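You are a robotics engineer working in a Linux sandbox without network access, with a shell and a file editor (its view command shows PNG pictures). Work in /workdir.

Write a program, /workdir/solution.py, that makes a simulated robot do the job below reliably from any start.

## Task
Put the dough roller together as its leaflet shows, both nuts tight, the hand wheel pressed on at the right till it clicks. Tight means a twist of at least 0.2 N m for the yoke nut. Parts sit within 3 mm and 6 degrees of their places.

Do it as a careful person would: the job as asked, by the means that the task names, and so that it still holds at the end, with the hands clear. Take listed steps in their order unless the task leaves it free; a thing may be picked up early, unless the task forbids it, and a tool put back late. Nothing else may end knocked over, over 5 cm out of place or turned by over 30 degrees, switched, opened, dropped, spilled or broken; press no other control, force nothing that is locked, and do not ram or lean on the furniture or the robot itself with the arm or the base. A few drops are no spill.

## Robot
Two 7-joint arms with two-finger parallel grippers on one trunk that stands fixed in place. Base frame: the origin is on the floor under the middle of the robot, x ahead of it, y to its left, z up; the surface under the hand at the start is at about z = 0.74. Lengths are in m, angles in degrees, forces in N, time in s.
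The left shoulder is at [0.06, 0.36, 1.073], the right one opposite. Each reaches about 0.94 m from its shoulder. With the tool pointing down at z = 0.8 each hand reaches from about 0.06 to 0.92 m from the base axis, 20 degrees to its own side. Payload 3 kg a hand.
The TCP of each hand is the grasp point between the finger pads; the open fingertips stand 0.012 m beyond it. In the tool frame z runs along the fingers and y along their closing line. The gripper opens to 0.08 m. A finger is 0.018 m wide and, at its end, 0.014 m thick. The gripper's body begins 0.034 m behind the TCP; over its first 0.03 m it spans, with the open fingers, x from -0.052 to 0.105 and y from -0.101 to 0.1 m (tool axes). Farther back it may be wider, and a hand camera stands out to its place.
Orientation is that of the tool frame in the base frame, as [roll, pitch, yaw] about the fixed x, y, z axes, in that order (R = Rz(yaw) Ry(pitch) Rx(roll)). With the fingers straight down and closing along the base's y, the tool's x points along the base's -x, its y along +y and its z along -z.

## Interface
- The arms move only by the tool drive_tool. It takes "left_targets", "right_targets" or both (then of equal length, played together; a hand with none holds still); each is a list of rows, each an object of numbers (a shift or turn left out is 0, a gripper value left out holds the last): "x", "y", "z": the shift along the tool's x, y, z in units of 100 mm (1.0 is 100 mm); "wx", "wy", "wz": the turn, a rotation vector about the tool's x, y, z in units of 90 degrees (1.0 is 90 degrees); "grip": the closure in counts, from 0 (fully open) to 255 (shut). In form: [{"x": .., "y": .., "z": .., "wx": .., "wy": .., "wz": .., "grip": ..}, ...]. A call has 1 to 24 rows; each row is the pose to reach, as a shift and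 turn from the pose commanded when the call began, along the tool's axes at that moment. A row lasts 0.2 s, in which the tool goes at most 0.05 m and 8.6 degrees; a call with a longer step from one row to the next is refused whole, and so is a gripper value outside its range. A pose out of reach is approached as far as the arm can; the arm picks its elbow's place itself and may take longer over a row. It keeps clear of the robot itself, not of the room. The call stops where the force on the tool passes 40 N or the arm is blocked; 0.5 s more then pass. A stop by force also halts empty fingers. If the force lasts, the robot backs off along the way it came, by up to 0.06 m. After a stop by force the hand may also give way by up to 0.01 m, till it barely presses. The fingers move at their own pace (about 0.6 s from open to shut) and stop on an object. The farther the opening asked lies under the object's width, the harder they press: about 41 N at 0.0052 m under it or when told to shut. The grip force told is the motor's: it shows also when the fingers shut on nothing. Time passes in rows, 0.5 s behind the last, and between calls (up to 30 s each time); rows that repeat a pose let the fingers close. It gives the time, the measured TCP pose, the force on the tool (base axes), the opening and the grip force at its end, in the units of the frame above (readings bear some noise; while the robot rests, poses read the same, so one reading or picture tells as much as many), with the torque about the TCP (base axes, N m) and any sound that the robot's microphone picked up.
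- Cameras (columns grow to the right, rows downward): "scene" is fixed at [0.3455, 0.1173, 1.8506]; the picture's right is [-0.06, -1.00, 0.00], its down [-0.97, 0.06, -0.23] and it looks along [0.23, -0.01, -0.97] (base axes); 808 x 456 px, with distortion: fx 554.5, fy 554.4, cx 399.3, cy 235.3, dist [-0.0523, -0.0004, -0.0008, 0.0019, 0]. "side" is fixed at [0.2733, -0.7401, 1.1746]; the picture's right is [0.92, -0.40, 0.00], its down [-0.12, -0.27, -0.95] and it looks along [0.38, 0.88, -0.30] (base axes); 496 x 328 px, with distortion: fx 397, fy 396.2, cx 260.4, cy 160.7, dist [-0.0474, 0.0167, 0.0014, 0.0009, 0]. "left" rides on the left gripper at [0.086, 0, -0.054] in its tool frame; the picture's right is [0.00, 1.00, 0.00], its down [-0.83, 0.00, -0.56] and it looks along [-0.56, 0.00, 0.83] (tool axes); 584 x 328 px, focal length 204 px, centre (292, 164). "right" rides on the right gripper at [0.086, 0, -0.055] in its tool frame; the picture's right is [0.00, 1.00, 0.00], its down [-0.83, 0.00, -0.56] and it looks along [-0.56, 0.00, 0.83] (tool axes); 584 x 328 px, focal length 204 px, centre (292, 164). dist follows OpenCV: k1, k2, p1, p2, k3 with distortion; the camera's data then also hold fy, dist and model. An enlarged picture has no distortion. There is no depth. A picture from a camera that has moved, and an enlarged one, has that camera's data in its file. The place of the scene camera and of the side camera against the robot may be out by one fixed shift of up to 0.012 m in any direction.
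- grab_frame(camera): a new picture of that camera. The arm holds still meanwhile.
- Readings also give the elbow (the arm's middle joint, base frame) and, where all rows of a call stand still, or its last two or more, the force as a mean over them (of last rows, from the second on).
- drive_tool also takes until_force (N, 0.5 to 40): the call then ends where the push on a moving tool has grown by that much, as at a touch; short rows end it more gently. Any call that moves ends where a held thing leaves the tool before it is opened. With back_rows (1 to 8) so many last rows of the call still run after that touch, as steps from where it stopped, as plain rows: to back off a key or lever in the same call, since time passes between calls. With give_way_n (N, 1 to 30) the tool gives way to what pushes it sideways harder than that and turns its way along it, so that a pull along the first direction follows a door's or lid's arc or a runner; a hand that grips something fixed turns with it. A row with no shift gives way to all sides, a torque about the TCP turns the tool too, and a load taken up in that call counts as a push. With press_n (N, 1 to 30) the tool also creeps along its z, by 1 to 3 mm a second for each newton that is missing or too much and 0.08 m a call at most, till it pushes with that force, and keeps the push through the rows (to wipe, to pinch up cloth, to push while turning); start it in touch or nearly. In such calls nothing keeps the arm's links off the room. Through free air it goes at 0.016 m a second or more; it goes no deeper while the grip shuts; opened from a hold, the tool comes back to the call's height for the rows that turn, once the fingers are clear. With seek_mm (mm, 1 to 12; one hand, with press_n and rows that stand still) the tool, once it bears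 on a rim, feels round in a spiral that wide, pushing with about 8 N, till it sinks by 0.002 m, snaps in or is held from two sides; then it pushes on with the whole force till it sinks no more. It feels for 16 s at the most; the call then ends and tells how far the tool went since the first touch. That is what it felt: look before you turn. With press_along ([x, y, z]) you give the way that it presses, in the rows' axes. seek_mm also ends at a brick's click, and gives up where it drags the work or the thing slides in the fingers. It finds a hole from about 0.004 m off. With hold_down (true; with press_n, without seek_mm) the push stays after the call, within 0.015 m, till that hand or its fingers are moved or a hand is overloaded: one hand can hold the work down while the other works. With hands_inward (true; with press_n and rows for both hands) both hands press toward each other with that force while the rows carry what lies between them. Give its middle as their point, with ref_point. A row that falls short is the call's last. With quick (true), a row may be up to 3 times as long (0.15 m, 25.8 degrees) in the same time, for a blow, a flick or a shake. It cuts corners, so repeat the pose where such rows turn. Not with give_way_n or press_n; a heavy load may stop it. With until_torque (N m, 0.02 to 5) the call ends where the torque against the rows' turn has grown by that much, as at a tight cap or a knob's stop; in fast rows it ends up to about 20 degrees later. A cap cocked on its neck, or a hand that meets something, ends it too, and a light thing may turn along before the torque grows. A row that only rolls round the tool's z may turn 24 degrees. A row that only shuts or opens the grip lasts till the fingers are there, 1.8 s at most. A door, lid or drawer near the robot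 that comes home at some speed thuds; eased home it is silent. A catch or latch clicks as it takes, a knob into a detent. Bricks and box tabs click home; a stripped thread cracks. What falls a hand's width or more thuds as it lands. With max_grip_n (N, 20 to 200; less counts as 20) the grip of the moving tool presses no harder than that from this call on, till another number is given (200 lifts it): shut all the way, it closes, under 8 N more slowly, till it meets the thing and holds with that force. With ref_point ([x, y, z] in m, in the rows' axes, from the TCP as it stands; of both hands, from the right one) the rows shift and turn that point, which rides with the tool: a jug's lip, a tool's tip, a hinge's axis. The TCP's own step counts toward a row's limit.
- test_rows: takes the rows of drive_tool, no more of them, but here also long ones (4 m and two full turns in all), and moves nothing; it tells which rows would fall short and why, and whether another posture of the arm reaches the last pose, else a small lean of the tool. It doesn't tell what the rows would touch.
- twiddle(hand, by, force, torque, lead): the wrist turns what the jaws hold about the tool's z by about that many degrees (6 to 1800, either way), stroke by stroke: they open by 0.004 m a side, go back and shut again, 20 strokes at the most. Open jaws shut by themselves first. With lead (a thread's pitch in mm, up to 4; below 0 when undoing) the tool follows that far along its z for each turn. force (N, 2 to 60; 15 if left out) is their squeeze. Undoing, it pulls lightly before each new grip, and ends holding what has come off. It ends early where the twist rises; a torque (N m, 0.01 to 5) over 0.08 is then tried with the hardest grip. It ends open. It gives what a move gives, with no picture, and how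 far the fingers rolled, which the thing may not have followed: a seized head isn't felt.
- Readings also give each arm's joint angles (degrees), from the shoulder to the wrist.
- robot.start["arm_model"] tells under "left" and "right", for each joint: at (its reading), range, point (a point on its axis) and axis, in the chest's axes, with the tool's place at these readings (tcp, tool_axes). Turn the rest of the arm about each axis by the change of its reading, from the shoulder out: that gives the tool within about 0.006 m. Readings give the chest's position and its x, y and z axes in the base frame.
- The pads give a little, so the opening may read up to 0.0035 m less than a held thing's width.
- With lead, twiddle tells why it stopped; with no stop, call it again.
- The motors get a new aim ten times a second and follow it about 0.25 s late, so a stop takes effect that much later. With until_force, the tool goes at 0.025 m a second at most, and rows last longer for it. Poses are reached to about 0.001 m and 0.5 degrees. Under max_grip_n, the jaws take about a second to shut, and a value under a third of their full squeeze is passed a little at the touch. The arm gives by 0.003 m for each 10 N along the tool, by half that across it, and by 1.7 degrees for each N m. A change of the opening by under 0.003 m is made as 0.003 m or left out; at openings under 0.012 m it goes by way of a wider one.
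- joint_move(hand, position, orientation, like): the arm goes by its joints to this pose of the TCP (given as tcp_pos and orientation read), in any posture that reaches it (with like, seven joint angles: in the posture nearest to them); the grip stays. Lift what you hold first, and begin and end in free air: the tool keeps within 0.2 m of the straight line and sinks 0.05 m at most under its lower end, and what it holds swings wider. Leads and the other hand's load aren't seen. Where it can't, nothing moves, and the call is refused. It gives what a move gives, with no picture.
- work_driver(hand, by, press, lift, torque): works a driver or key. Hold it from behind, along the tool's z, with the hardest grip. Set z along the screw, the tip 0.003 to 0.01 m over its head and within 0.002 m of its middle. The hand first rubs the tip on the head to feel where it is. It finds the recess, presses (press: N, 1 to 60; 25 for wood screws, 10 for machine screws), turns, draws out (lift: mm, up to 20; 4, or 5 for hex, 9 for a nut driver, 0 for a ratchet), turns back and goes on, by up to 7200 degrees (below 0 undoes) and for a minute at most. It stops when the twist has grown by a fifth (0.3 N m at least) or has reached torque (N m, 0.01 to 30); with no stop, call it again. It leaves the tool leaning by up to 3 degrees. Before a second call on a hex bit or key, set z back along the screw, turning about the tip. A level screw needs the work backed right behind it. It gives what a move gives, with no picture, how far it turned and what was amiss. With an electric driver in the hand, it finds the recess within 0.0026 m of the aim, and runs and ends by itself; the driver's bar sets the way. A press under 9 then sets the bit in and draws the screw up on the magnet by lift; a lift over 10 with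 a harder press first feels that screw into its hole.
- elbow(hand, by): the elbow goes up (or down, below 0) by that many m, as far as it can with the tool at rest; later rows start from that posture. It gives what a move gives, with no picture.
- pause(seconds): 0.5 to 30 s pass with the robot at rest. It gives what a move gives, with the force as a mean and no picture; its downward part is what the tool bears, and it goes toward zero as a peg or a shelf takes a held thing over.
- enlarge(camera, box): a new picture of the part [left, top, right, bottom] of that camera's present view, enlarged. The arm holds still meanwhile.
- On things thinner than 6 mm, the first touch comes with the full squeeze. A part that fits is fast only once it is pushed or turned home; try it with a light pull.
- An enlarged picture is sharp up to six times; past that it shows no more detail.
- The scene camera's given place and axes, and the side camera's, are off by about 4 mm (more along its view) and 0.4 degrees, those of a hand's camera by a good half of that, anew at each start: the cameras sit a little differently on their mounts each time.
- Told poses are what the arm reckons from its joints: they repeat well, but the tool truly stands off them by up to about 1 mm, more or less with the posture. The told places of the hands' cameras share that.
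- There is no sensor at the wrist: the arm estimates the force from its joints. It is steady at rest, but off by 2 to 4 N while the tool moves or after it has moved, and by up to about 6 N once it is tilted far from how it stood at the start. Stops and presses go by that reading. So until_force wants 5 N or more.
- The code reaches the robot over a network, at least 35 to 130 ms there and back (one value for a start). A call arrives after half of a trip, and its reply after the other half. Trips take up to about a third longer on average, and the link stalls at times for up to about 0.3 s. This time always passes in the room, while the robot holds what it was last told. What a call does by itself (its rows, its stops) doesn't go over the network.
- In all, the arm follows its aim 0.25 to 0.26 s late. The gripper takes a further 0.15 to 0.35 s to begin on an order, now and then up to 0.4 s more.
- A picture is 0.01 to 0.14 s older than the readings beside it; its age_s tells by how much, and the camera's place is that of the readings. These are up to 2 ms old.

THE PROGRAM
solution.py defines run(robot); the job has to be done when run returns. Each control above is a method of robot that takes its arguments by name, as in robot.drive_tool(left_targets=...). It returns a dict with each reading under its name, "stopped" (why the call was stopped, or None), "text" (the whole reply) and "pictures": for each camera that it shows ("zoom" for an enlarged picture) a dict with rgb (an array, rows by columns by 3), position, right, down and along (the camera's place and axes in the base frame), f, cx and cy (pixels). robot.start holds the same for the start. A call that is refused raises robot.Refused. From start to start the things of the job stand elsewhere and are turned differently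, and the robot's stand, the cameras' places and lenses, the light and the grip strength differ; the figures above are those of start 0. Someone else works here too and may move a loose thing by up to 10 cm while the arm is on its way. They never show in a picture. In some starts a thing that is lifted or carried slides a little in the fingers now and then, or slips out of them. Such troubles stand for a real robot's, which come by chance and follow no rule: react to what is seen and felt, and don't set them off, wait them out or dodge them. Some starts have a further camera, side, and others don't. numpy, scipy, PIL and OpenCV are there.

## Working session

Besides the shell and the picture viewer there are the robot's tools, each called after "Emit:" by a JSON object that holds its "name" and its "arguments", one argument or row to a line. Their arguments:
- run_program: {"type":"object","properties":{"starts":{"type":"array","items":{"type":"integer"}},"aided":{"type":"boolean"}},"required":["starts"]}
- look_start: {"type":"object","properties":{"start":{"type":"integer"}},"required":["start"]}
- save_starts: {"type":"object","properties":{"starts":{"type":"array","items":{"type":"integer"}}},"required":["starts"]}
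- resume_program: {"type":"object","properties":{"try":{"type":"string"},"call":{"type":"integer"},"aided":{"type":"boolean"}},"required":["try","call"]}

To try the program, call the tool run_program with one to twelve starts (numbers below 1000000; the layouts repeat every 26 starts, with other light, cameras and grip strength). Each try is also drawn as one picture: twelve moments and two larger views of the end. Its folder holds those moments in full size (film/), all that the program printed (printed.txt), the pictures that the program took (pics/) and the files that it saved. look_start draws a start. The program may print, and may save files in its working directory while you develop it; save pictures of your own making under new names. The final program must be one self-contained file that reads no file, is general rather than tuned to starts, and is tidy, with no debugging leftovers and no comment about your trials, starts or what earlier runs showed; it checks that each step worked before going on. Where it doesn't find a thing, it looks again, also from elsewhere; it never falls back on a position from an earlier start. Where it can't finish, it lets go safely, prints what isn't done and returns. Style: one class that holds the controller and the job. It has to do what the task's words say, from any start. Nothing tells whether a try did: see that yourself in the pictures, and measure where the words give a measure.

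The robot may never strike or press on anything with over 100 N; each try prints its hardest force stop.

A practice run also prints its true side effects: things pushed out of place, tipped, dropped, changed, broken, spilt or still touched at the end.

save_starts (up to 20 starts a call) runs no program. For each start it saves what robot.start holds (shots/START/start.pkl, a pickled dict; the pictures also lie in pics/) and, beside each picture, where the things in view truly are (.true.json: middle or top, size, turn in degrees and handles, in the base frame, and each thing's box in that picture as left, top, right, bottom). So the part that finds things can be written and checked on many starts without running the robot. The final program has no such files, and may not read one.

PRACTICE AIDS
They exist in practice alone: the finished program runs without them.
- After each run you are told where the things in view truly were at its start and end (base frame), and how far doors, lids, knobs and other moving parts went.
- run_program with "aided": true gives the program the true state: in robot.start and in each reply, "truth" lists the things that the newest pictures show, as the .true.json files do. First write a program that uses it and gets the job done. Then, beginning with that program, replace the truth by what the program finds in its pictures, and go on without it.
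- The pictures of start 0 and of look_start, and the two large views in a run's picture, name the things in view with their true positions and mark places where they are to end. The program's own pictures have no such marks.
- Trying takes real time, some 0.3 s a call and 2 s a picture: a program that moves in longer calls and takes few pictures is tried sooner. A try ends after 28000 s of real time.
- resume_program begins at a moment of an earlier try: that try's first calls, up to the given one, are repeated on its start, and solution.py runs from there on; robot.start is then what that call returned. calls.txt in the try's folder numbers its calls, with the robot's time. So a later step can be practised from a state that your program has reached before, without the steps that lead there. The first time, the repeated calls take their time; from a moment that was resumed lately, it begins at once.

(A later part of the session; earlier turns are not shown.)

View /workdir/runs/002_start0/pics/001_zoom.png

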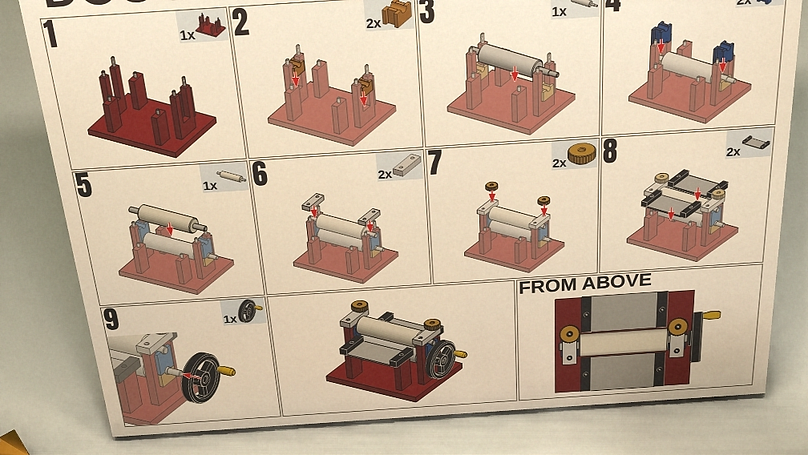

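View /workdir/runs/002_start0/pics/007_zoom.png

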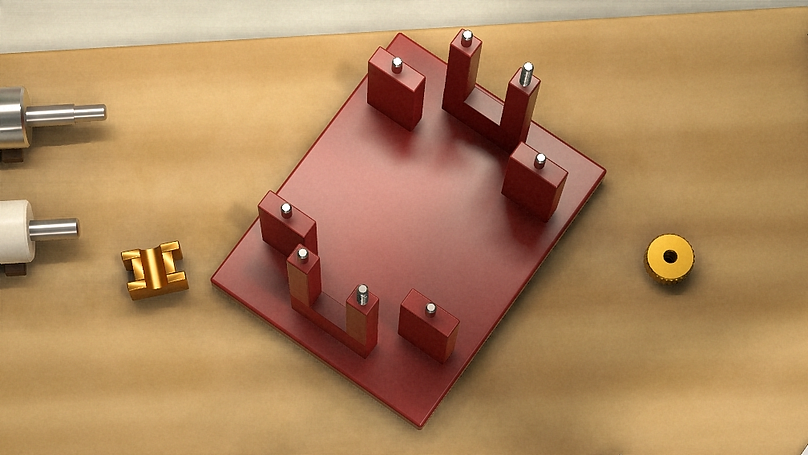

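View /workdir/runs/002_start0/pics/008_zoom.png

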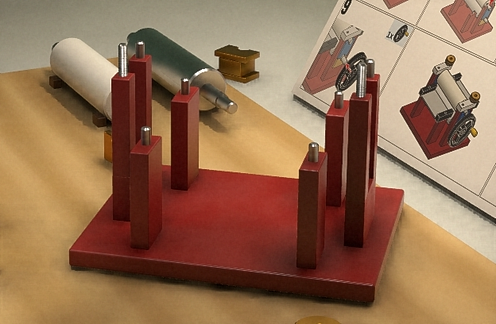

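View /workdir/runs/002_start0/film.png

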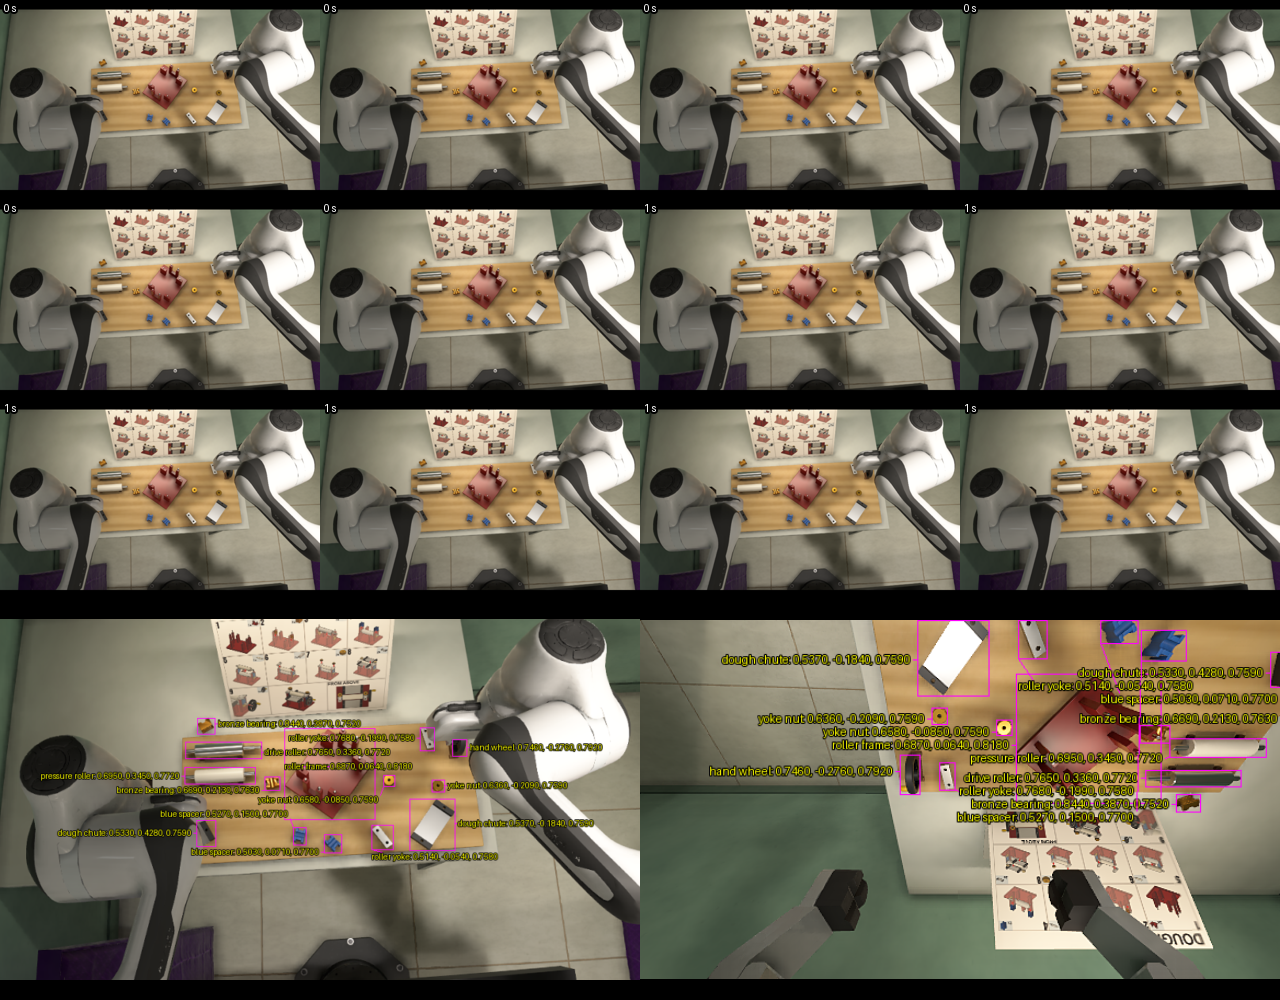

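```bash
cd /workdir; cat > show.py <<'EOF'
import json,glob,sys,pickle
for s in sys.argv[1:]:
    th={}
    for f in glob.glob(f'shots/{s}/pics/*.true.json'):
        for t in json.load(open(f))['things']:
            th[(t['name'],tuple(t['centre']))]=t
    st=pickle.load(open(f'shots/{s}/start.pkl','rb'))
    print('START',s,list(st['pictures']),st['left_tcp_pos'],st['right_tcp_pos'],st['chest position'],st['chest axes'][0], st['pictures']['scene']['position'])
    for k in sorted(th):
        t=th[k]; print('  ',t['name'],t['centre'],t['size'],t['yaw'],t['tilt'],t['foot_top_z'],{a:b for a,b in t.items() if a not in('name','centre','size','yaw','tilt','foot_top_z','box')})
EOF
python3 show.py 0 1 2 3 4 5 6 7 8 9 10 11 12
```

```text
START 0 ['scene', 'right', 'left', 'side'] [0.5065, 0.3783, 1.1471] [0.6122, -0.1696, 1.1544] [0.0001, 0.0001, 1.0729] [1.0, 0.0004, 0.0] [0.3455 0.1173 1.8506]
   blue spacer [0.503, 0.071, 0.77] [0.024, 0.034, 0.037] 132.0 0 [0.752, 0.789] {}
   blue spacer [0.527, 0.15, 0.77] [0.024, 0.034, 0.037] -107.0 0 [0.752, 0.789] {}
   bronze bearing [0.669, 0.213, 0.763] [0.024, 0.034, 0.022] -171.0 0 [0.752, 0.774] {}
   bronze bearing [0.844, 0.387, 0.752] [0.024, 0.034, 0.022] -153.0 90 [0.74, 0.764] {}
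   dough chute [0.533, 0.428, 0.759] [0.118, 0.056, 0.014] 118.0 0 [0.752, 0.766] {}
   dough chute [0.537, -0.184, 0.759] [0.118, 0.056, 0.014] -40.0 0 [0.752, 0.766] {}
   drive roller [0.765, 0.336, 0.772] [0.036, 0.036, 0.198] 0.0 90 [0.754, 0.79] {}
   hand wheel [0.746, -0.276, 0.792] [0.08, 0.08, 0.043] 180.0 90 [0.751, 0.833] {}
   pressure roller [0.695, 0.345, 0.772] [0.036, 0.036, 0.18] 0.0 90 [0.754, 0.79] {}
   roller frame [0.687, 0.064, 0.818] [0.19, 0.15, 0.132] 141.0 0 [0.752, 0.884] {}
   roller yoke [0.514, -0.054, 0.758] [0.02, 0.06, 0.012] 123.0 0 [0.752, 0.764] {}
   roller yoke [0.768, -0.199, 0.758] [0.02, 0.06, 0.012] -80.0 0 [0.752, 0.764] {}
   yoke nut [0.636, -0.209, 0.759] [0.028, 0.028, 0.014] -163.0 0 [0.752, 0.766] {}
   yoke nut [0.658, -0.085, 0.759] [0.028, 0.028, 0.014] -29.0 0 [0.752, 0.766] {}
START 1 ['scene', 'right', 'left', 'side'] [0.5433, 0.2484, 1.161] [0.5545, -0.2241, 1.0746] [-0.0001, 0.0001, 1.0731] [1.0, 0.0, 0.0] [0.9325 0.0421 1.7829]
   blue spacer [0.486, 0.033, 0.77] [0.024, 0.034, 0.037] -163.0 0 [0.752, 0.789] {}
   blue spacer [0.859, 0.255, 0.77] [0.024, 0.034, 0.037] 19.0 0 [0.752, 0.789] {}
   bronze bearing [0.622, 0.132, 0.763] [0.024, 0.034, 0.022] -134.0 0 [0.752, 0.774] {}
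   bronze bearing [0.655, 0.192, 0.763] [0.024, 0.034, 0.022] 172.0 0 [0.752, 0.774] {}
   dough chute [0.367, -0.091, 0.759] [0.118, 0.056, 0.014] -139.0 0 [0.752, 0.766] {}
   dough chute [0.779, 0.295, 0.759] [0.118, 0.056, 0.014] -124.0 0 [0.752, 0.766] {}
   dough roller board [0.647, 0.018, 0.755] [0.76, 0.34, 0.03] -135.0 0 [0.74, 0.77] {}
   dough roller leaflet [0.823, -0.247, 0.873] [0.42, 0.193, 0.265] -132.0 0 [0.74, 1.005] {}
   drive roller [0.92, 0.121, 0.772] [0.036, 0.036, 0.198] -45.0 90 [0.754, 0.79] {}
   hand wheel [0.473, -0.299, 0.792] [0.08, 0.08, 0.043] 135.0 90 [0.751, 0.833] {}
   pressure roller [0.877, 0.177, 0.772] [0.036, 0.036, 0.18] -45.0 90 [0.754, 0.79] {}
   roller frame [0.668, -0.004, 0.818] [0.19, 0.15, 0.132] -135.0 0 [0.752, 0.884] {}
   roller yoke [0.482, -0.221, 0.758] [0.02, 0.06, 0.012] 38.0 0 [0.752, 0.764] {}
   roller yoke [0.622, -0.134, 0.758] [0.02, 0.06, 0.012] -138.0 0 [0.752, 0.764] {}
   yoke nut [0.463, -0.152, 0.759] [0.028, 0.028, 0.014] -135.0 0 [0.752, 0.766] {}
   yoke nut [0.523, -0.115, 0.759] [0.028, 0.028, 0.014] -129.0 0 [0.752, 0.766] {}
START 2 ['scene', 'right', 'left', 'side'] [0.52, 0.2095, 1.1533] [0.515, -0.1524, 1.113] [-0.0001, 0.0, 1.0731] [1.0, 0.0, 0.0] [ 0.1704 -0.2888  2.1209]
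   blue spacer [0.396, 0.013, 0.77] [0.024, 0.034, 0.037] -137.0 0 [0.752, 0.789] {}
   blue spacer [0.523, 0.403, 0.77] [0.024, 0.034, 0.037] -27.0 0 [0.752, 0.789] {}
   bronze bearing [0.415, 0.439, 0.763] [0.024, 0.034, 0.022] 0.0 0 [0.752, 0.774] {}
   bronze bearing [0.616, 0.196, 0.763] [0.024, 0.034, 0.022] 28.0 0 [0.752, 0.774] {}
   dough chute [0.389, -0.202, 0.759] [0.118, 0.056, 0.014] -92.0 0 [0.752, 0.766] {}
   dough chute [0.413, 0.24, 0.759] [0.118, 0.056, 0.014] 85.0 0 [0.752, 0.766] {}
   dough roller board [0.545, 0.07, 0.755] [0.76, 0.34, 0.03] -90.0 0 [0.74, 0.77] {}
   drive roller [0.665, 0.336, 0.772] [0.036, 0.036, 0.198] 0.0 90 [0.754, 0.79] {}
   hand wheel [0.646, -0.276, 0.792] [0.08, 0.08, 0.043] 180.0 90 [0.751, 0.833] {}
   pressure roller [0.595, 0.345, 0.772] [0.036, 0.036, 0.18] 0.0 90 [0.754, 0.79] {}
   roast peanut dish [0.852, -0.109, 1.389] [0.064, 0.071, 0.034] -90.0 0 [1.372, 1.406] {}
   roller frame [0.531, 0.069, 0.818] [0.19, 0.15, 0.132] -3.0 0 [0.752, 0.884] {}
   roller yoke [0.47, -0.262, 0.758] [0.02, 0.06, 0.012] -44.0 0 [0.752, 0.764] {}
   roller yoke [0.553, -0.271, 0.758] [0.02, 0.06, 0.012] 132.0 0 [0.752, 0.764] {}
   yoke nut [0.493, -0.18, 0.759] [0.028, 0.028, 0.014] 111.0 0 [0.752, 0.766] {}
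   yoke nut [0.518, -0.091, 0.759] [0.028, 0.028, 0.014] 103.0 0 [0.752, 0.766] {}
START 3 ['scene', 'right', 'left', 'side'] [0.5366, 0.0294, 1.0777] [0.4885, -0.4657, 1.1515] [0.0, 0.0002, 1.0731] [1.0, 0.0, 0.0] [0.4909 0.2584 2.1437]
   blue spacer [0.571, -0.088, 0.77] [0.024, 0.034, 0.037] 108.0 0 [0.752, 0.789] {}
   blue spacer [0.601, 0.054, 0.77] [0.024, 0.034, 0.037] 32.0 0 [0.752, 0.789] {}
   bronze bearing [0.696, -0.004, 0.763] [0.024, 0.034, 0.022] 135.0 0 [0.752, 0.774] {}
   bronze bearing [0.745, -0.128, 0.763] [0.024, 0.034, 0.022] 3.0 0 [0.752, 0.774] {}
   dough chute [0.445, -0.138, 0.759] [0.118, 0.056, 0.014] 37.0 0 [0.752, 0.766] {}
   dough chute [0.74, 0.104, 0.759] [0.118, 0.056, 0.014] -141.0 0 [0.752, 0.766] {}
   dough roller board [0.612, -0.159, 0.755] [0.76, 0.34, 0.03] -135.0 0 [0.74, 0.77] {}
   drive roller [0.885, -0.056, 0.772] [0.036, 0.036, 0.198] -45.0 90 [0.754, 0.79] {}
   hand wheel [0.438, -0.475, 0.792] [0.08, 0.08, 0.043] 135.0 90 [0.751, 0.833] {}
   pressure roller [0.841, 0.0, 0.772] [0.036, 0.036, 0.18] -45.0 90 [0.754, 0.79] {}
   roller frame [0.657, -0.204, 0.818] [0.19, 0.15, 0.132] 136.0 0 [0.752, 0.884] {}
   roller yoke [0.299, -0.323, 0.758] [0.02, 0.06, 0.012] 116.0 0 [0.752, 0.764] {}
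   roller yoke [0.475, -0.368, 0.758] [0.02, 0.06, 0.012] 81.0 0 [0.752, 0.764] {}
   yoke nut [0.393, -0.321, 0.759] [0.028, 0.028, 0.014] 113.0 0 [0.752, 0.766] {}
   yoke nut [0.491, -0.185, 0.759] [0.028, 0.028, 0.014] 30.0 0 [0.752, 0.766] {}
START 4 ['scene', 'right', 'left', 'side'] [0.5737, 0.3349, 1.0811] [0.4708, -0.2073, 1.1691] [-0.0, -0.0, 1.073] [1.0, 0.0, 0.0] [0.6234 0.3918 1.8539]
   blue spacer [0.779, 0.151, 0.77] [0.024, 0.034, 0.037] -111.0 0 [0.752, 0.789] {}
   blue spacer [0.894, 0.378, 0.752] [0.024, 0.034, 0.037] 176.0 90 [0.74, 0.764] {}
   bronze bearing [0.608, 0.141, 0.763] [0.024, 0.034, 0.022] 97.0 0 [0.752, 0.774] {}
   bronze bearing [0.8, 0.333, 0.763] [0.024, 0.034, 0.022] -163.0 0 [0.752, 0.774] {}
   dough chute [0.403, -0.064, 0.759] [0.118, 0.056, 0.014] -135.0 0 [0.752, 0.766] {}
   dough chute [0.728, 0.262, 0.759] [0.118, 0.056, 0.014] -135.0 0 [0.752, 0.766] {}
   drive roller [0.92, 0.121, 0.772] [0.036, 0.036, 0.198] -45.0 90 [0.754, 0.79] {}
   hand wheel [0.473, -0.299, 0.792] [0.08, 0.08, 0.043] 135.0 90 [0.751, 0.833] {}
   pressure roller [0.877, 0.177, 0.772] [0.036, 0.036, 0.18] -45.0 90 [0.754, 0.79] {}
   roller frame [0.687, -0.014, 0.818] [0.19, 0.15, 0.132] -60.0 0 [0.752, 0.884] {}
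   roller yoke [0.453, 0.057, 0.758] [0.02, 0.06, 0.012] 108.0 0 [0.752, 0.764] {}
   roller yoke [0.532, -0.238, 0.758] [0.02, 0.06, 0.012] 115.0 0 [0.752, 0.764] {}
   yoke nut [0.416, -0.134, 0.759] [0.028, 0.028, 0.014] -109.0 0 [0.752, 0.766] {}
   yoke nut [0.522, -0.04, 0.759] [0.028, 0.028, 0.014] -20.0 0 [0.752, 0.766] {}
START 5 ['scene', 'right', 'left', 'side'] [0.4074, 0.5586, 1.0969] [0.6211, 0.0377, 1.0792] [0.0001, 0.0001, 1.073] [1.0, 0.0, 0.0] [0.4628 0.2387 1.8474]
   blue spacer [0.282, 0.516, 0.77] [0.024, 0.034, 0.037] -55.0 0 [0.752, 0.789] {}
   blue spacer [0.351, 0.333, 0.77] [0.024, 0.034, 0.037] 152.0 0 [0.752, 0.789] {}
   bronze bearing [0.439, 0.69, 0.763] [0.024, 0.034, 0.022] -88.0 0 [0.752, 0.774] {}
   bronze bearing [0.587, 0.535, 0.763] [0.024, 0.034, 0.022] 109.0 0 [0.752, 0.774] {}
   dough chute [0.327, 0.171, 0.759] [0.118, 0.056, 0.014] -102.0 0 [0.752, 0.766] {}
   dough chute [0.343, 0.661, 0.759] [0.118, 0.056, 0.014] 99.0 0 [0.752, 0.766] {}
   dough roller board [0.445, 0.42, 0.755] [0.76, 0.34, 0.03] -90.0 0 [0.74, 0.77] {}
   dough roller leaflet [0.723, 0.432, 0.873] [0.42, 0.193, 0.265] -90.0 0 [0.74, 1.005] {}
   drive roller [0.565, 0.686, 0.772] [0.036, 0.036, 0.198] 0.0 90 [0.754, 0.79] {}
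   hand wheel [0.546, 0.074, 0.792] [0.08, 0.08, 0.043] 180.0 90 [0.751, 0.833] {}
   pressure roller [0.495, 0.695, 0.772] [0.036, 0.036, 0.18] 0.0 90 [0.754, 0.79] {}
   roller frame [0.475, 0.42, 0.818] [0.19, 0.15, 0.132] -90.0 0 [0.752, 0.884] {}
   roller yoke [0.336, 0.452, 0.758] [0.02, 0.06, 0.012] 164.0 0 [0.752, 0.764] {}
   roller yoke [0.378, 0.05, 0.758] [0.02, 0.06, 0.012] -142.0 0 [0.752, 0.764] {}
   yoke nut [0.44, 0.281, 0.759] [0.028, 0.028, 0.014] -11.0 0 [0.752, 0.766] {}
   yoke nut [0.458, 0.188, 0.759] [0.028, 0.028, 0.014] 59.0 0 [0.752, 0.766] {}
START 6 ['scene', 'right', 'left', 'side'] [0.4317, 0.5068, 1.1514] [0.5496, 0.0916, 1.1528] [0.0, 0.0001, 1.073] [1.0, 0.0, 0.0] [0.0936 0.6418 2.1602]
   blue spacer [0.277, 0.441, 0.77] [0.024, 0.034, 0.037] 4.0 0 [0.752, 0.789] {}
   blue spacer [0.326, 0.716, 0.77] [0.024, 0.034, 0.037] -93.0 0 [0.752, 0.789] {}
   bronze bearing [0.346, 0.52, 0.763] [0.024, 0.034, 0.022] -123.0 0 [0.752, 0.774] {}
   bronze bearing [0.633, 0.685, 0.752] [0.024, 0.034, 0.022] 10.0 90 [0.74, 0.764] {}
   dough chute [0.327, 0.612, 0.759] [0.118, 0.056, 0.014] -90.0 0 [0.752, 0.766] {}
   dough chute [0.378, 0.041, 0.759] [0.118, 0.056, 0.014] -49.0 0 [0.752, 0.766] {}
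   dough roller board [0.443, 0.383, 0.755] [0.76, 0.34, 0.03] -90.0 0 [0.74, 0.77] {}
   drive roller [0.562, 0.649, 0.772] [0.036, 0.036, 0.198] 0.0 90 [0.754, 0.79] {}
   hand wheel [0.545, 0.037, 0.792] [0.08, 0.08, 0.043] -180.0 90 [0.751, 0.833] {}
   pressure roller [0.492, 0.658, 0.772] [0.036, 0.036, 0.18] 1.0 90 [0.754, 0.79] {}
   roller frame [0.413, 0.382, 0.818] [0.19, 0.15, 0.132] 5.0 0 [0.752, 0.884] {}
   roller yoke [0.33, 0.237, 0.758] [0.02, 0.06, 0.012] 25.0 0 [0.752, 0.764] {}
   roller yoke [0.558, 0.13, 0.758] [0.02, 0.06, 0.012] 22.0 0 [0.752, 0.764] {}
   yoke nut [0.441, 0.241, 0.759] [0.028, 0.028, 0.014] 138.0 0 [0.752, 0.766] {}
   yoke nut [0.446, 0.174, 0.759] [0.028, 0.028, 0.014] -110.0 0 [0.752, 0.766] {}
START 7 ['scene', 'right', 'left', 'side'] [0.5325, 0.1183, 1.1359] [0.5172, -0.2218, 1.1593] [0.0, -0.0001, 1.0731] [1.0, -0.0002, 0.0] [0.8956 0.0428 1.8089]
   blue spacer [0.419, -0.004, 0.77] [0.024, 0.034, 0.037] -138.0 0 [0.752, 0.789] {}
   blue spacer [0.52, 0.02, 0.77] [0.024, 0.034, 0.037] -35.0 0 [0.752, 0.789] {}
   bronze bearing [0.622, 0.145, 0.763] [0.024, 0.034, 0.022] 125.0 0 [0.752, 0.774] {}
   bronze bearing [0.859, 0.288, 0.759] [0.024, 0.034, 0.022] -89.0 27 [0.74, 0.778] {}
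   dough chute [0.337, -0.228, 0.759] [0.118, 0.056, 0.014] 10.0 0 [0.752, 0.766] {}
   dough chute [0.693, 0.226, 0.759] [0.118, 0.056, 0.014] -135.0 0 [0.752, 0.766] {}
   dough roller board [0.612, -0.018, 0.755] [0.76, 0.34, 0.03] -135.0 0 [0.74, 0.77] {}
   drive roller [0.885, 0.085, 0.772] [0.036, 0.036, 0.198] -45.0 90 [0.754, 0.79] {}
   hand wheel [0.438, -0.334, 0.792] [0.08, 0.08, 0.043] 135.0 90 [0.751, 0.833] {}
   pressure roller [0.842, 0.141, 0.772] [0.036, 0.036, 0.18] -44.0 90 [0.754, 0.79] {}
   roast peanut dish [0.702, -0.362, 1.389] [0.064, 0.071, 0.034] -135.0 0 [1.372, 1.406] {}
   roller frame [0.616, -0.103, 0.818] [0.19, 0.15, 0.132] 38.0 0 [0.752, 0.884] {}
   roller yoke [0.394, -0.113, 0.758] [0.02, 0.06, 0.012] -154.0 0 [0.752, 0.764] {}
   roller yoke [0.524, -0.299, 0.758] [0.02, 0.06, 0.012] -55.0 0 [0.752, 0.764] {}
   yoke nut [0.444, -0.079, 0.759] [0.028, 0.028, 0.014] -144.0 0 [0.752, 0.766] {}
   yoke nut [0.469, -0.195, 0.759] [0.028, 0.028, 0.014] 75.0 0 [0.752, 0.766] {}
START 8 ['scene', 'right', 'left', 'side'] [0.379, 0.4932, 1.1108] [0.4836, 0.0371, 1.1436] [-0.0001, -0.0, 1.0727] [1.0, 0.0, 0.0] [0.6216 0.3656 1.8174]
   blue spacer [0.315, 0.491, 0.77] [0.024, 0.034, 0.037] 72.0 0 [0.752, 0.789] {}
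   blue spacer [0.319, 0.414, 0.77] [0.024, 0.034, 0.037] 29.0 0 [0.752, 0.789] {}
   bronze bearing [0.403, 0.518, 0.763] [0.024, 0.034, 0.022] 154.0 0 [0.752, 0.774] {}
   bronze bearing [0.481, 0.52, 0.763] [0.024, 0.034, 0.022] -12.0 0 [0.752, 0.774] {}
   dough chute [0.319, 0.634, 0.759] [0.118, 0.056, 0.014] 125.0 0 [0.752, 0.766] {}
   dough chute [0.363, 0.071, 0.759] [0.118, 0.056, 0.014] -72.0 0 [0.752, 0.766] {}
   dough roller board [0.445, 0.37, 0.755] [0.76, 0.34, 0.03] -90.0 0 [0.74, 0.77] {}
   drive roller [0.565, 0.636, 0.772] [0.036, 0.036, 0.198] 0.0 90 [0.754, 0.79] {}
   hand wheel [0.546, 0.024, 0.792] [0.08, 0.08, 0.043] 180.0 90 [0.751, 0.833] {}
   pressure roller [0.495, 0.645, 0.772] [0.036, 0.036, 0.18] 0.0 90 [0.754, 0.79] {}
   roller frame [0.506, 0.404, 0.818] [0.19, 0.15, 0.132] -177.0 0 [0.752, 0.884] {}
   roller yoke [0.355, 0.324, 0.758] [0.02, 0.06, 0.012] -81.0 0 [0.752, 0.764] {}
   roller yoke [0.551, 0.125, 0.758] [0.02, 0.06, 0.012] -33.0 0 [0.752, 0.764] {}
   yoke nut [0.386, 0.279, 0.759] [0.028, 0.028, 0.014] -28.0 0 [0.752, 0.766] {}
   yoke nut [0.471, 0.153, 0.759] [0.028, 0.028, 0.014] 11.0 0 [0.752, 0.766] {}
START 9 ['scene', 'right', 'left', 'side'] [0.4955, 0.2592, 1.1443] [0.5584, -0.111, 1.114] [-0.0, 0.0, 1.0731] [1.0, 0.0, 0.0] [0.6749 0.4088 1.8314]
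   blue spacer [0.595, 0.187, 0.77] [0.024, 0.034, 0.037] 128.0 0 [0.752, 0.789] {}
   blue spacer [0.747, 0.098, 0.77] [0.024, 0.034, 0.037] 60.0 0 [0.752, 0.789] {}
   bronze bearing [0.725, 0.204, 0.763] [0.024, 0.034, 0.022] 134.0 0 [0.752, 0.774] {}
   bronze bearing [0.851, 0.384, 0.752] [0.024, 0.034, 0.022] -43.0 90 [0.74, 0.764] {}
   dough chute [0.349, -0.178, 0.759] [0.118, 0.056, 0.014] -173.0 0 [0.752, 0.766] {}
   dough chute [0.764, 0.316, 0.759] [0.118, 0.056, 0.014] -121.0 0 [0.752, 0.766] {}
   dough roller board [0.647, 0.018, 0.755] [0.76, 0.34, 0.03] -135.0 0 [0.74, 0.77] {}
   drive roller [0.92, 0.121, 0.772] [0.036, 0.036, 0.198] -45.0 90 [0.754, 0.79] {}
   hand wheel [0.473, -0.299, 0.792] [0.08, 0.08, 0.043] 135.0 90 [0.751, 0.833] {}
   pressure roller [0.877, 0.177, 0.772] [0.036, 0.036, 0.18] -45.0 90 [0.754, 0.79] {}
   roller frame [0.668, -0.004, 0.818] [0.19, 0.15, 0.132] -135.0 0 [0.752, 0.884] {}
   roller yoke [0.428, -0.23, 0.758] [0.02, 0.06, 0.012] 145.0 0 [0.752, 0.764] {}
   roller yoke [0.482, 0.052, 0.758] [0.02, 0.06, 0.012] 114.0 0 [0.752, 0.764] {}
   yoke nut [0.453, -0.131, 0.759] [0.028, 0.028, 0.014] -7.0 0 [0.752, 0.766] {}
   yoke nut [0.541, -0.062, 0.759] [0.028, 0.028, 0.014] -69.0 0 [0.752, 0.766] {}
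START 10 ['scene', 'right', 'left', 'side'] [0.5629, 0.1787, 1.1256] [0.5445, -0.3113, 1.0627] [0.0001, 0.0001, 1.0731] [1.0, 0.0, 0.0] [ 0.6835 -0.0369  1.851 ]
   blue spacer [0.638, 0.15, 0.77] [0.024, 0.034, 0.037] 148.0 0 [0.752, 0.789] {}
   blue spacer [0.857, 0.33, 0.77] [0.024, 0.034, 0.037] -91.0 0 [0.752, 0.789] {}
   bronze bearing [0.655, 0.201, 0.763] [0.024, 0.034, 0.022] -126.0 0 [0.752, 0.774] {}
   bronze bearing [0.786, 0.078, 0.763] [0.024, 0.034, 0.022] 166.0 0 [0.752, 0.774] {}
   dough chute [0.371, -0.095, 0.759] [0.118, 0.056, 0.014] 78.0 0 [0.752, 0.766] {}
   dough chute [0.554, 0.088, 0.759] [0.118, 0.056, 0.014] -123.0 0 [0.752, 0.766] {}
   dough roller board [0.647, 0.018, 0.755] [0.76, 0.34, 0.03] -135.0 0 [0.74, 0.77] {}
   dough roller leaflet [0.88, -0.2, 0.873] [0.42, 0.193, 0.265] -132.0 0 [0.74, 1.005] {}
   drive roller [0.92, 0.121, 0.772] [0.036, 0.036, 0.198] -45.0 90 [0.754, 0.79] {}
   hand wheel [0.473, -0.299, 0.792] [0.08, 0.08, 0.043] 135.0 90 [0.751, 0.833] {}
   pressure roller [0.877, 0.177, 0.772] [0.036, 0.036, 0.18] -45.0 90 [0.754, 0.79] {}
   roller frame [0.668, -0.004, 0.818] [0.19, 0.15, 0.132] -135.0 0 [0.752, 0.884] {}
   roller yoke [0.526, -0.219, 0.758] [0.02, 0.06, 0.012] 144.0 0 [0.752, 0.764] {}
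   roller yoke [0.611, -0.202, 0.758] [0.02, 0.06, 0.012] -134.0 0 [0.752, 0.764] {}
   yoke nut [0.453, -0.182, 0.759] [0.028, 0.028, 0.014] 87.0 0 [0.752, 0.766] {}
   yoke nut [0.504, -0.067, 0.759] [0.028, 0.028, 0.014] 162.0 0 [0.752, 0.766] {}
START 11 ['scene', 'right', 'left', 'side'] [0.5955, 0.2326, 1.0731] [0.573, -0.1572, 1.1485] [-0.0002, 0.0, 1.0728] [1.0, 0.0, 0.0] [0.2442 0.2069 2.1764]
   blue spacer [0.479, 0.265, 0.77] [0.024, 0.034, 0.037] 150.0 0 [0.752, 0.789] {}
   blue spacer [0.546, 0.228, 0.77] [0.024, 0.034, 0.037] 95.0 0 [0.752, 0.789] {}
   bronze bearing [0.618, 0.479, 0.752] [0.024, 0.034, 0.022] 103.0 90 [0.74, 0.764] {}
   bronze bearing [0.826, 0.396, 0.759] [0.024, 0.034, 0.022] 120.0 26 [0.74, 0.778] {}
   dough chute [0.509, 0.131, 0.759] [0.118, 0.056, 0.014] -130.0 0 [0.752, 0.766] {}
   dough chute [0.561, -0.287, 0.759] [0.118, 0.056, 0.014] -40.0 0 [0.752, 0.766] {}
   dough roller board [0.645, 0.07, 0.755] [0.76, 0.34, 0.03] -90.0 0 [0.74, 0.77] {}
   drive roller [0.765, 0.336, 0.772] [0.036, 0.036, 0.198] 0.0 90 [0.754, 0.79] {}
   hand wheel [0.746, -0.276, 0.792] [0.08, 0.08, 0.043] 180.0 90 [0.751, 0.833] {}
   pressure roller [0.695, 0.345, 0.772] [0.036, 0.036, 0.18] 0.0 90 [0.754, 0.79] {}
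   roller frame [0.675, 0.07, 0.818] [0.19, 0.15, 0.132] -90.0 0 [0.752, 0.884] {}
   roller yoke [0.511, -0.005, 0.758] [0.02, 0.06, 0.012] -123.0 0 [0.752, 0.764] {}
   roller yoke [0.679, -0.21, 0.758] [0.02, 0.06, 0.012] 172.0 0 [0.752, 0.764] {}
   yoke nut [0.585, -0.2, 0.759] [0.028, 0.028, 0.014] 93.0 0 [0.752, 0.766] {}
   yoke nut [0.606, -0.099, 0.759] [0.028, 0.028, 0.014] 131.0 0 [0.752, 0.766] {}
START 12 ['scene', 'right', 'left', 'side'] [0.3795, 0.4283, 1.1143] [0.4838, 0.0308, 1.1342] [-0.0001, 0.0001, 1.073] [1.0, 0.0, 0.0] [0.6187 0.3213 1.8466]
   blue spacer [0.467, 0.76, 0.77] [0.024, 0.034, 0.037] -70.0 0 [0.752, 0.789] {}
   blue spacer [0.696, 0.728, 0.757] [0.024, 0.034, 0.037] 92.0 90 [0.74, 0.774] {}
   bronze bearing [0.404, 0.695, 0.763] [0.024, 0.034, 0.022] 20.0 0 [0.752, 0.774] {}
   bronze bearing [0.675, 0.677, 0.759] [0.024, 0.034, 0.022] 53.0 27 [0.74, 0.778] {}
   dough chute [0.371, 0.401, 0.759] [0.118, 0.056, 0.014] -46.0 0 [0.752, 0.766] {}
   dough chute [0.378, 0.587, 0.759] [0.118, 0.056, 0.014] -79.0 0 [0.752, 0.766] {}
   dough roller board [0.495, 0.42, 0.755] [0.76, 0.34, 0.03] -90.0 0 [0.74, 0.77] {}
   drive roller [0.615, 0.686, 0.772] [0.036, 0.036, 0.198] 0.0 90 [0.754, 0.79] {}
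   hand wheel [0.596, 0.074, 0.792] [0.08, 0.08, 0.043] 180.0 90 [0.751, 0.833] {}
   pressure roller [0.545, 0.695, 0.772] [0.036, 0.036, 0.18] 0.0 90 [0.754, 0.79] {}
   roller frame [0.525, 0.42, 0.818] [0.19, 0.15, 0.132] -90.0 0 [0.752, 0.884] {}
   roller yoke [0.339, 0.154, 0.758] [0.02, 0.06, 0.012] 85.0 0 [0.752, 0.764] {}
   roller yoke [0.512, 0.082, 0.758] [0.02, 0.06, 0.012] 147.0 0 [0.752, 0.764] {}
   yoke nut [0.518, 0.188, 0.759] [0.028, 0.028, 0.014] 85.0 0 [0.752, 0.766] {}
   yoke nut [0.525, 0.243, 0.759] [0.028, 0.028, 0.014] 104.0 0 [0.752, 0.766] {}
```

```bash
cd /workdir; mkdir -p v; cat > mont.py <<'EOF'
import cv2,sys,numpy as np
def mont(files,cols,out,scale=1.0):
    ims=[cv2.imread(f) if isinstance(f,str) else f for f in files]
    if scale!=1: ims=[cv2.resize(i,None,fx=scale,fy=scale,interpolation=cv2.INTER_AREA if scale<1 else cv2.INTER_CUBIC) for i in ims]
    h=max(i.shape[0] for i in ims); w=max(i.shape[1] for i in ims)
    rows=(len(ims)+cols-1)//cols
    M=np.zeros((rows*h,cols*w,3),np.uint8)
    for k,i in enumerate(ims):
        M[k//cols*h:k//cols*h+i.shape[0],k%cols*w:k%cols*w+i.shape[1]]=i
    cv2.imwrite(out,M)
if __name__=='__main__':
    mont(sys.argv[4:],int(sys.argv[2]),sys.argv[1],float(sys.argv[3]))
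EOF
python3 mont.py v/a.png 2 1 shots/{1,2,3,4,5,6}/pics/000_scene.png; python3 mont.py v/b.png 2 1 shots/{7,8,9,10,11,12}/pics/000_scene.png; python3 mont.py v/c.png 2 1 runs/002_start0/pics/00{2,3,4,5}_zoom.png
python3 -c "
import pickle
st=pickle.load(open('shots/0/start.pkl','rb'))
print(st['arm_model']); print(st.keys()); print({k:v for k,v in st['pictures']['scene'].items() if k!='rgb'})"
```

```text
{'left': {'at': [-0.19, -20.15, -1.9, 128.68, -0.69, 71.45, -1.74], 'range': [[-164.0, 164.0], [-99.0, 99.0], [-164.0, 164.0], [6.0, 174.0], [-164.0, 164.0], [-33.0, 179.0], [-209.0, 119.0]], 'point': [[0.06, 0.36, 0.0], [0.06, 0.36, 0.0], [-0.0488, 0.3596, 0.2967], [0.0286, 0.3626, 0.3251], [0.4187, 0.3756, 0.2811], [0.4187, 0.3756, 0.2811], [0.5066, 0.3782, 0.1742]], 'axis': [[0.0, 0.0, -1.0], [-0.0034, 1.0, 0.0], [0.3444, 0.0012, -0.9388], [-0.0344, 0.9993, -0.0114], [-0.9476, -0.029, 0.318], [-0.0306, 0.9995, 0.0], [0.0, 0.0, 1.0]], 'slides': [False, False, False, False, False, False, False], 'tcp': [0.5066, 0.3782, 0.0742], 'tool_axes': [[-1.0, -0.0003, 0.0], [-0.0003, 1.0, 0.0], [0.0, 0.0, -1.0]]}, 'right': {'at': [14.58, 3.92, 4.55, 101.36, -0.27, 74.72, 19.12], 'range': [[-164.0, 164.0], [-99.0, 99.0], [-164.0, 164.0], [6.0, 174.0], [-164.0, 164.0], [-33.0, 179.0], [-209.0, 119.0]], 'point': [[0.06, -0.36, 0.0], [0.06, -0.36, 0.0], [0.0809, -0.3546, 0.3153], [0.1587, -0.3276, 0.3096], [0.5292, -0.199, 0.2881], [0.5292, -0.199, 0.2881], [0.6123, -0.17, 0.1811]], 'axis': [[0.0, 0.0, 1.0], [-0.2517, 0.9678, 0.0], [0.0662, 0.0172, 0.9977], [-0.3275, 0.9448, 0.0054], [0.911, 0.3173, -0.2634], [-0.3287, 0.9445, 0.0009], [-0.0002, 0.0009, -1.0]], 'slides': [False, False, False, False, False, False, False], 'tcp': [0.6123, -0.1699, 0.0811], 'tool_axes': [[-1.0, -0.0011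, 0.0002], [-0.0011, 1.0, 0.0009], [-0.0002, 0.0009, -1.0]]}}
dict_keys(['stopped', 'text', 'time', 'left_tcp_pos', 'left_orientation', 'left_wrist_force', 'left_torque', 'left_width', 'left_grasp_force', 'left_joint angles', 'left_elbow', 'right_tcp_pos', 'right_orientation', 'right_wrist_force', 'right_torque', 'right_width', 'right_grasp_force', 'right_joint angles', 'right_elbow', 'chest position', 'chest axes', 'pictures', 'arm_model'])
{'position': array([0.3455, 0.1173, 1.8506]), 'right': array([-0.0611, -0.9981,  0.    ]), 'down': array([-0.9717,  0.0595, -0.2285]), 'along': array([ 0.2281, -0.014 , -0.9735]), 'f': 554.5, 'cx': 399.3, 'cy': 235.3, 'fy': 554.4, 'dist': array([-0.0523, -0.0004, -0.0008,  0.0019,  0.    ]), 'model': 'radial', 'age_s': 0.022}
```

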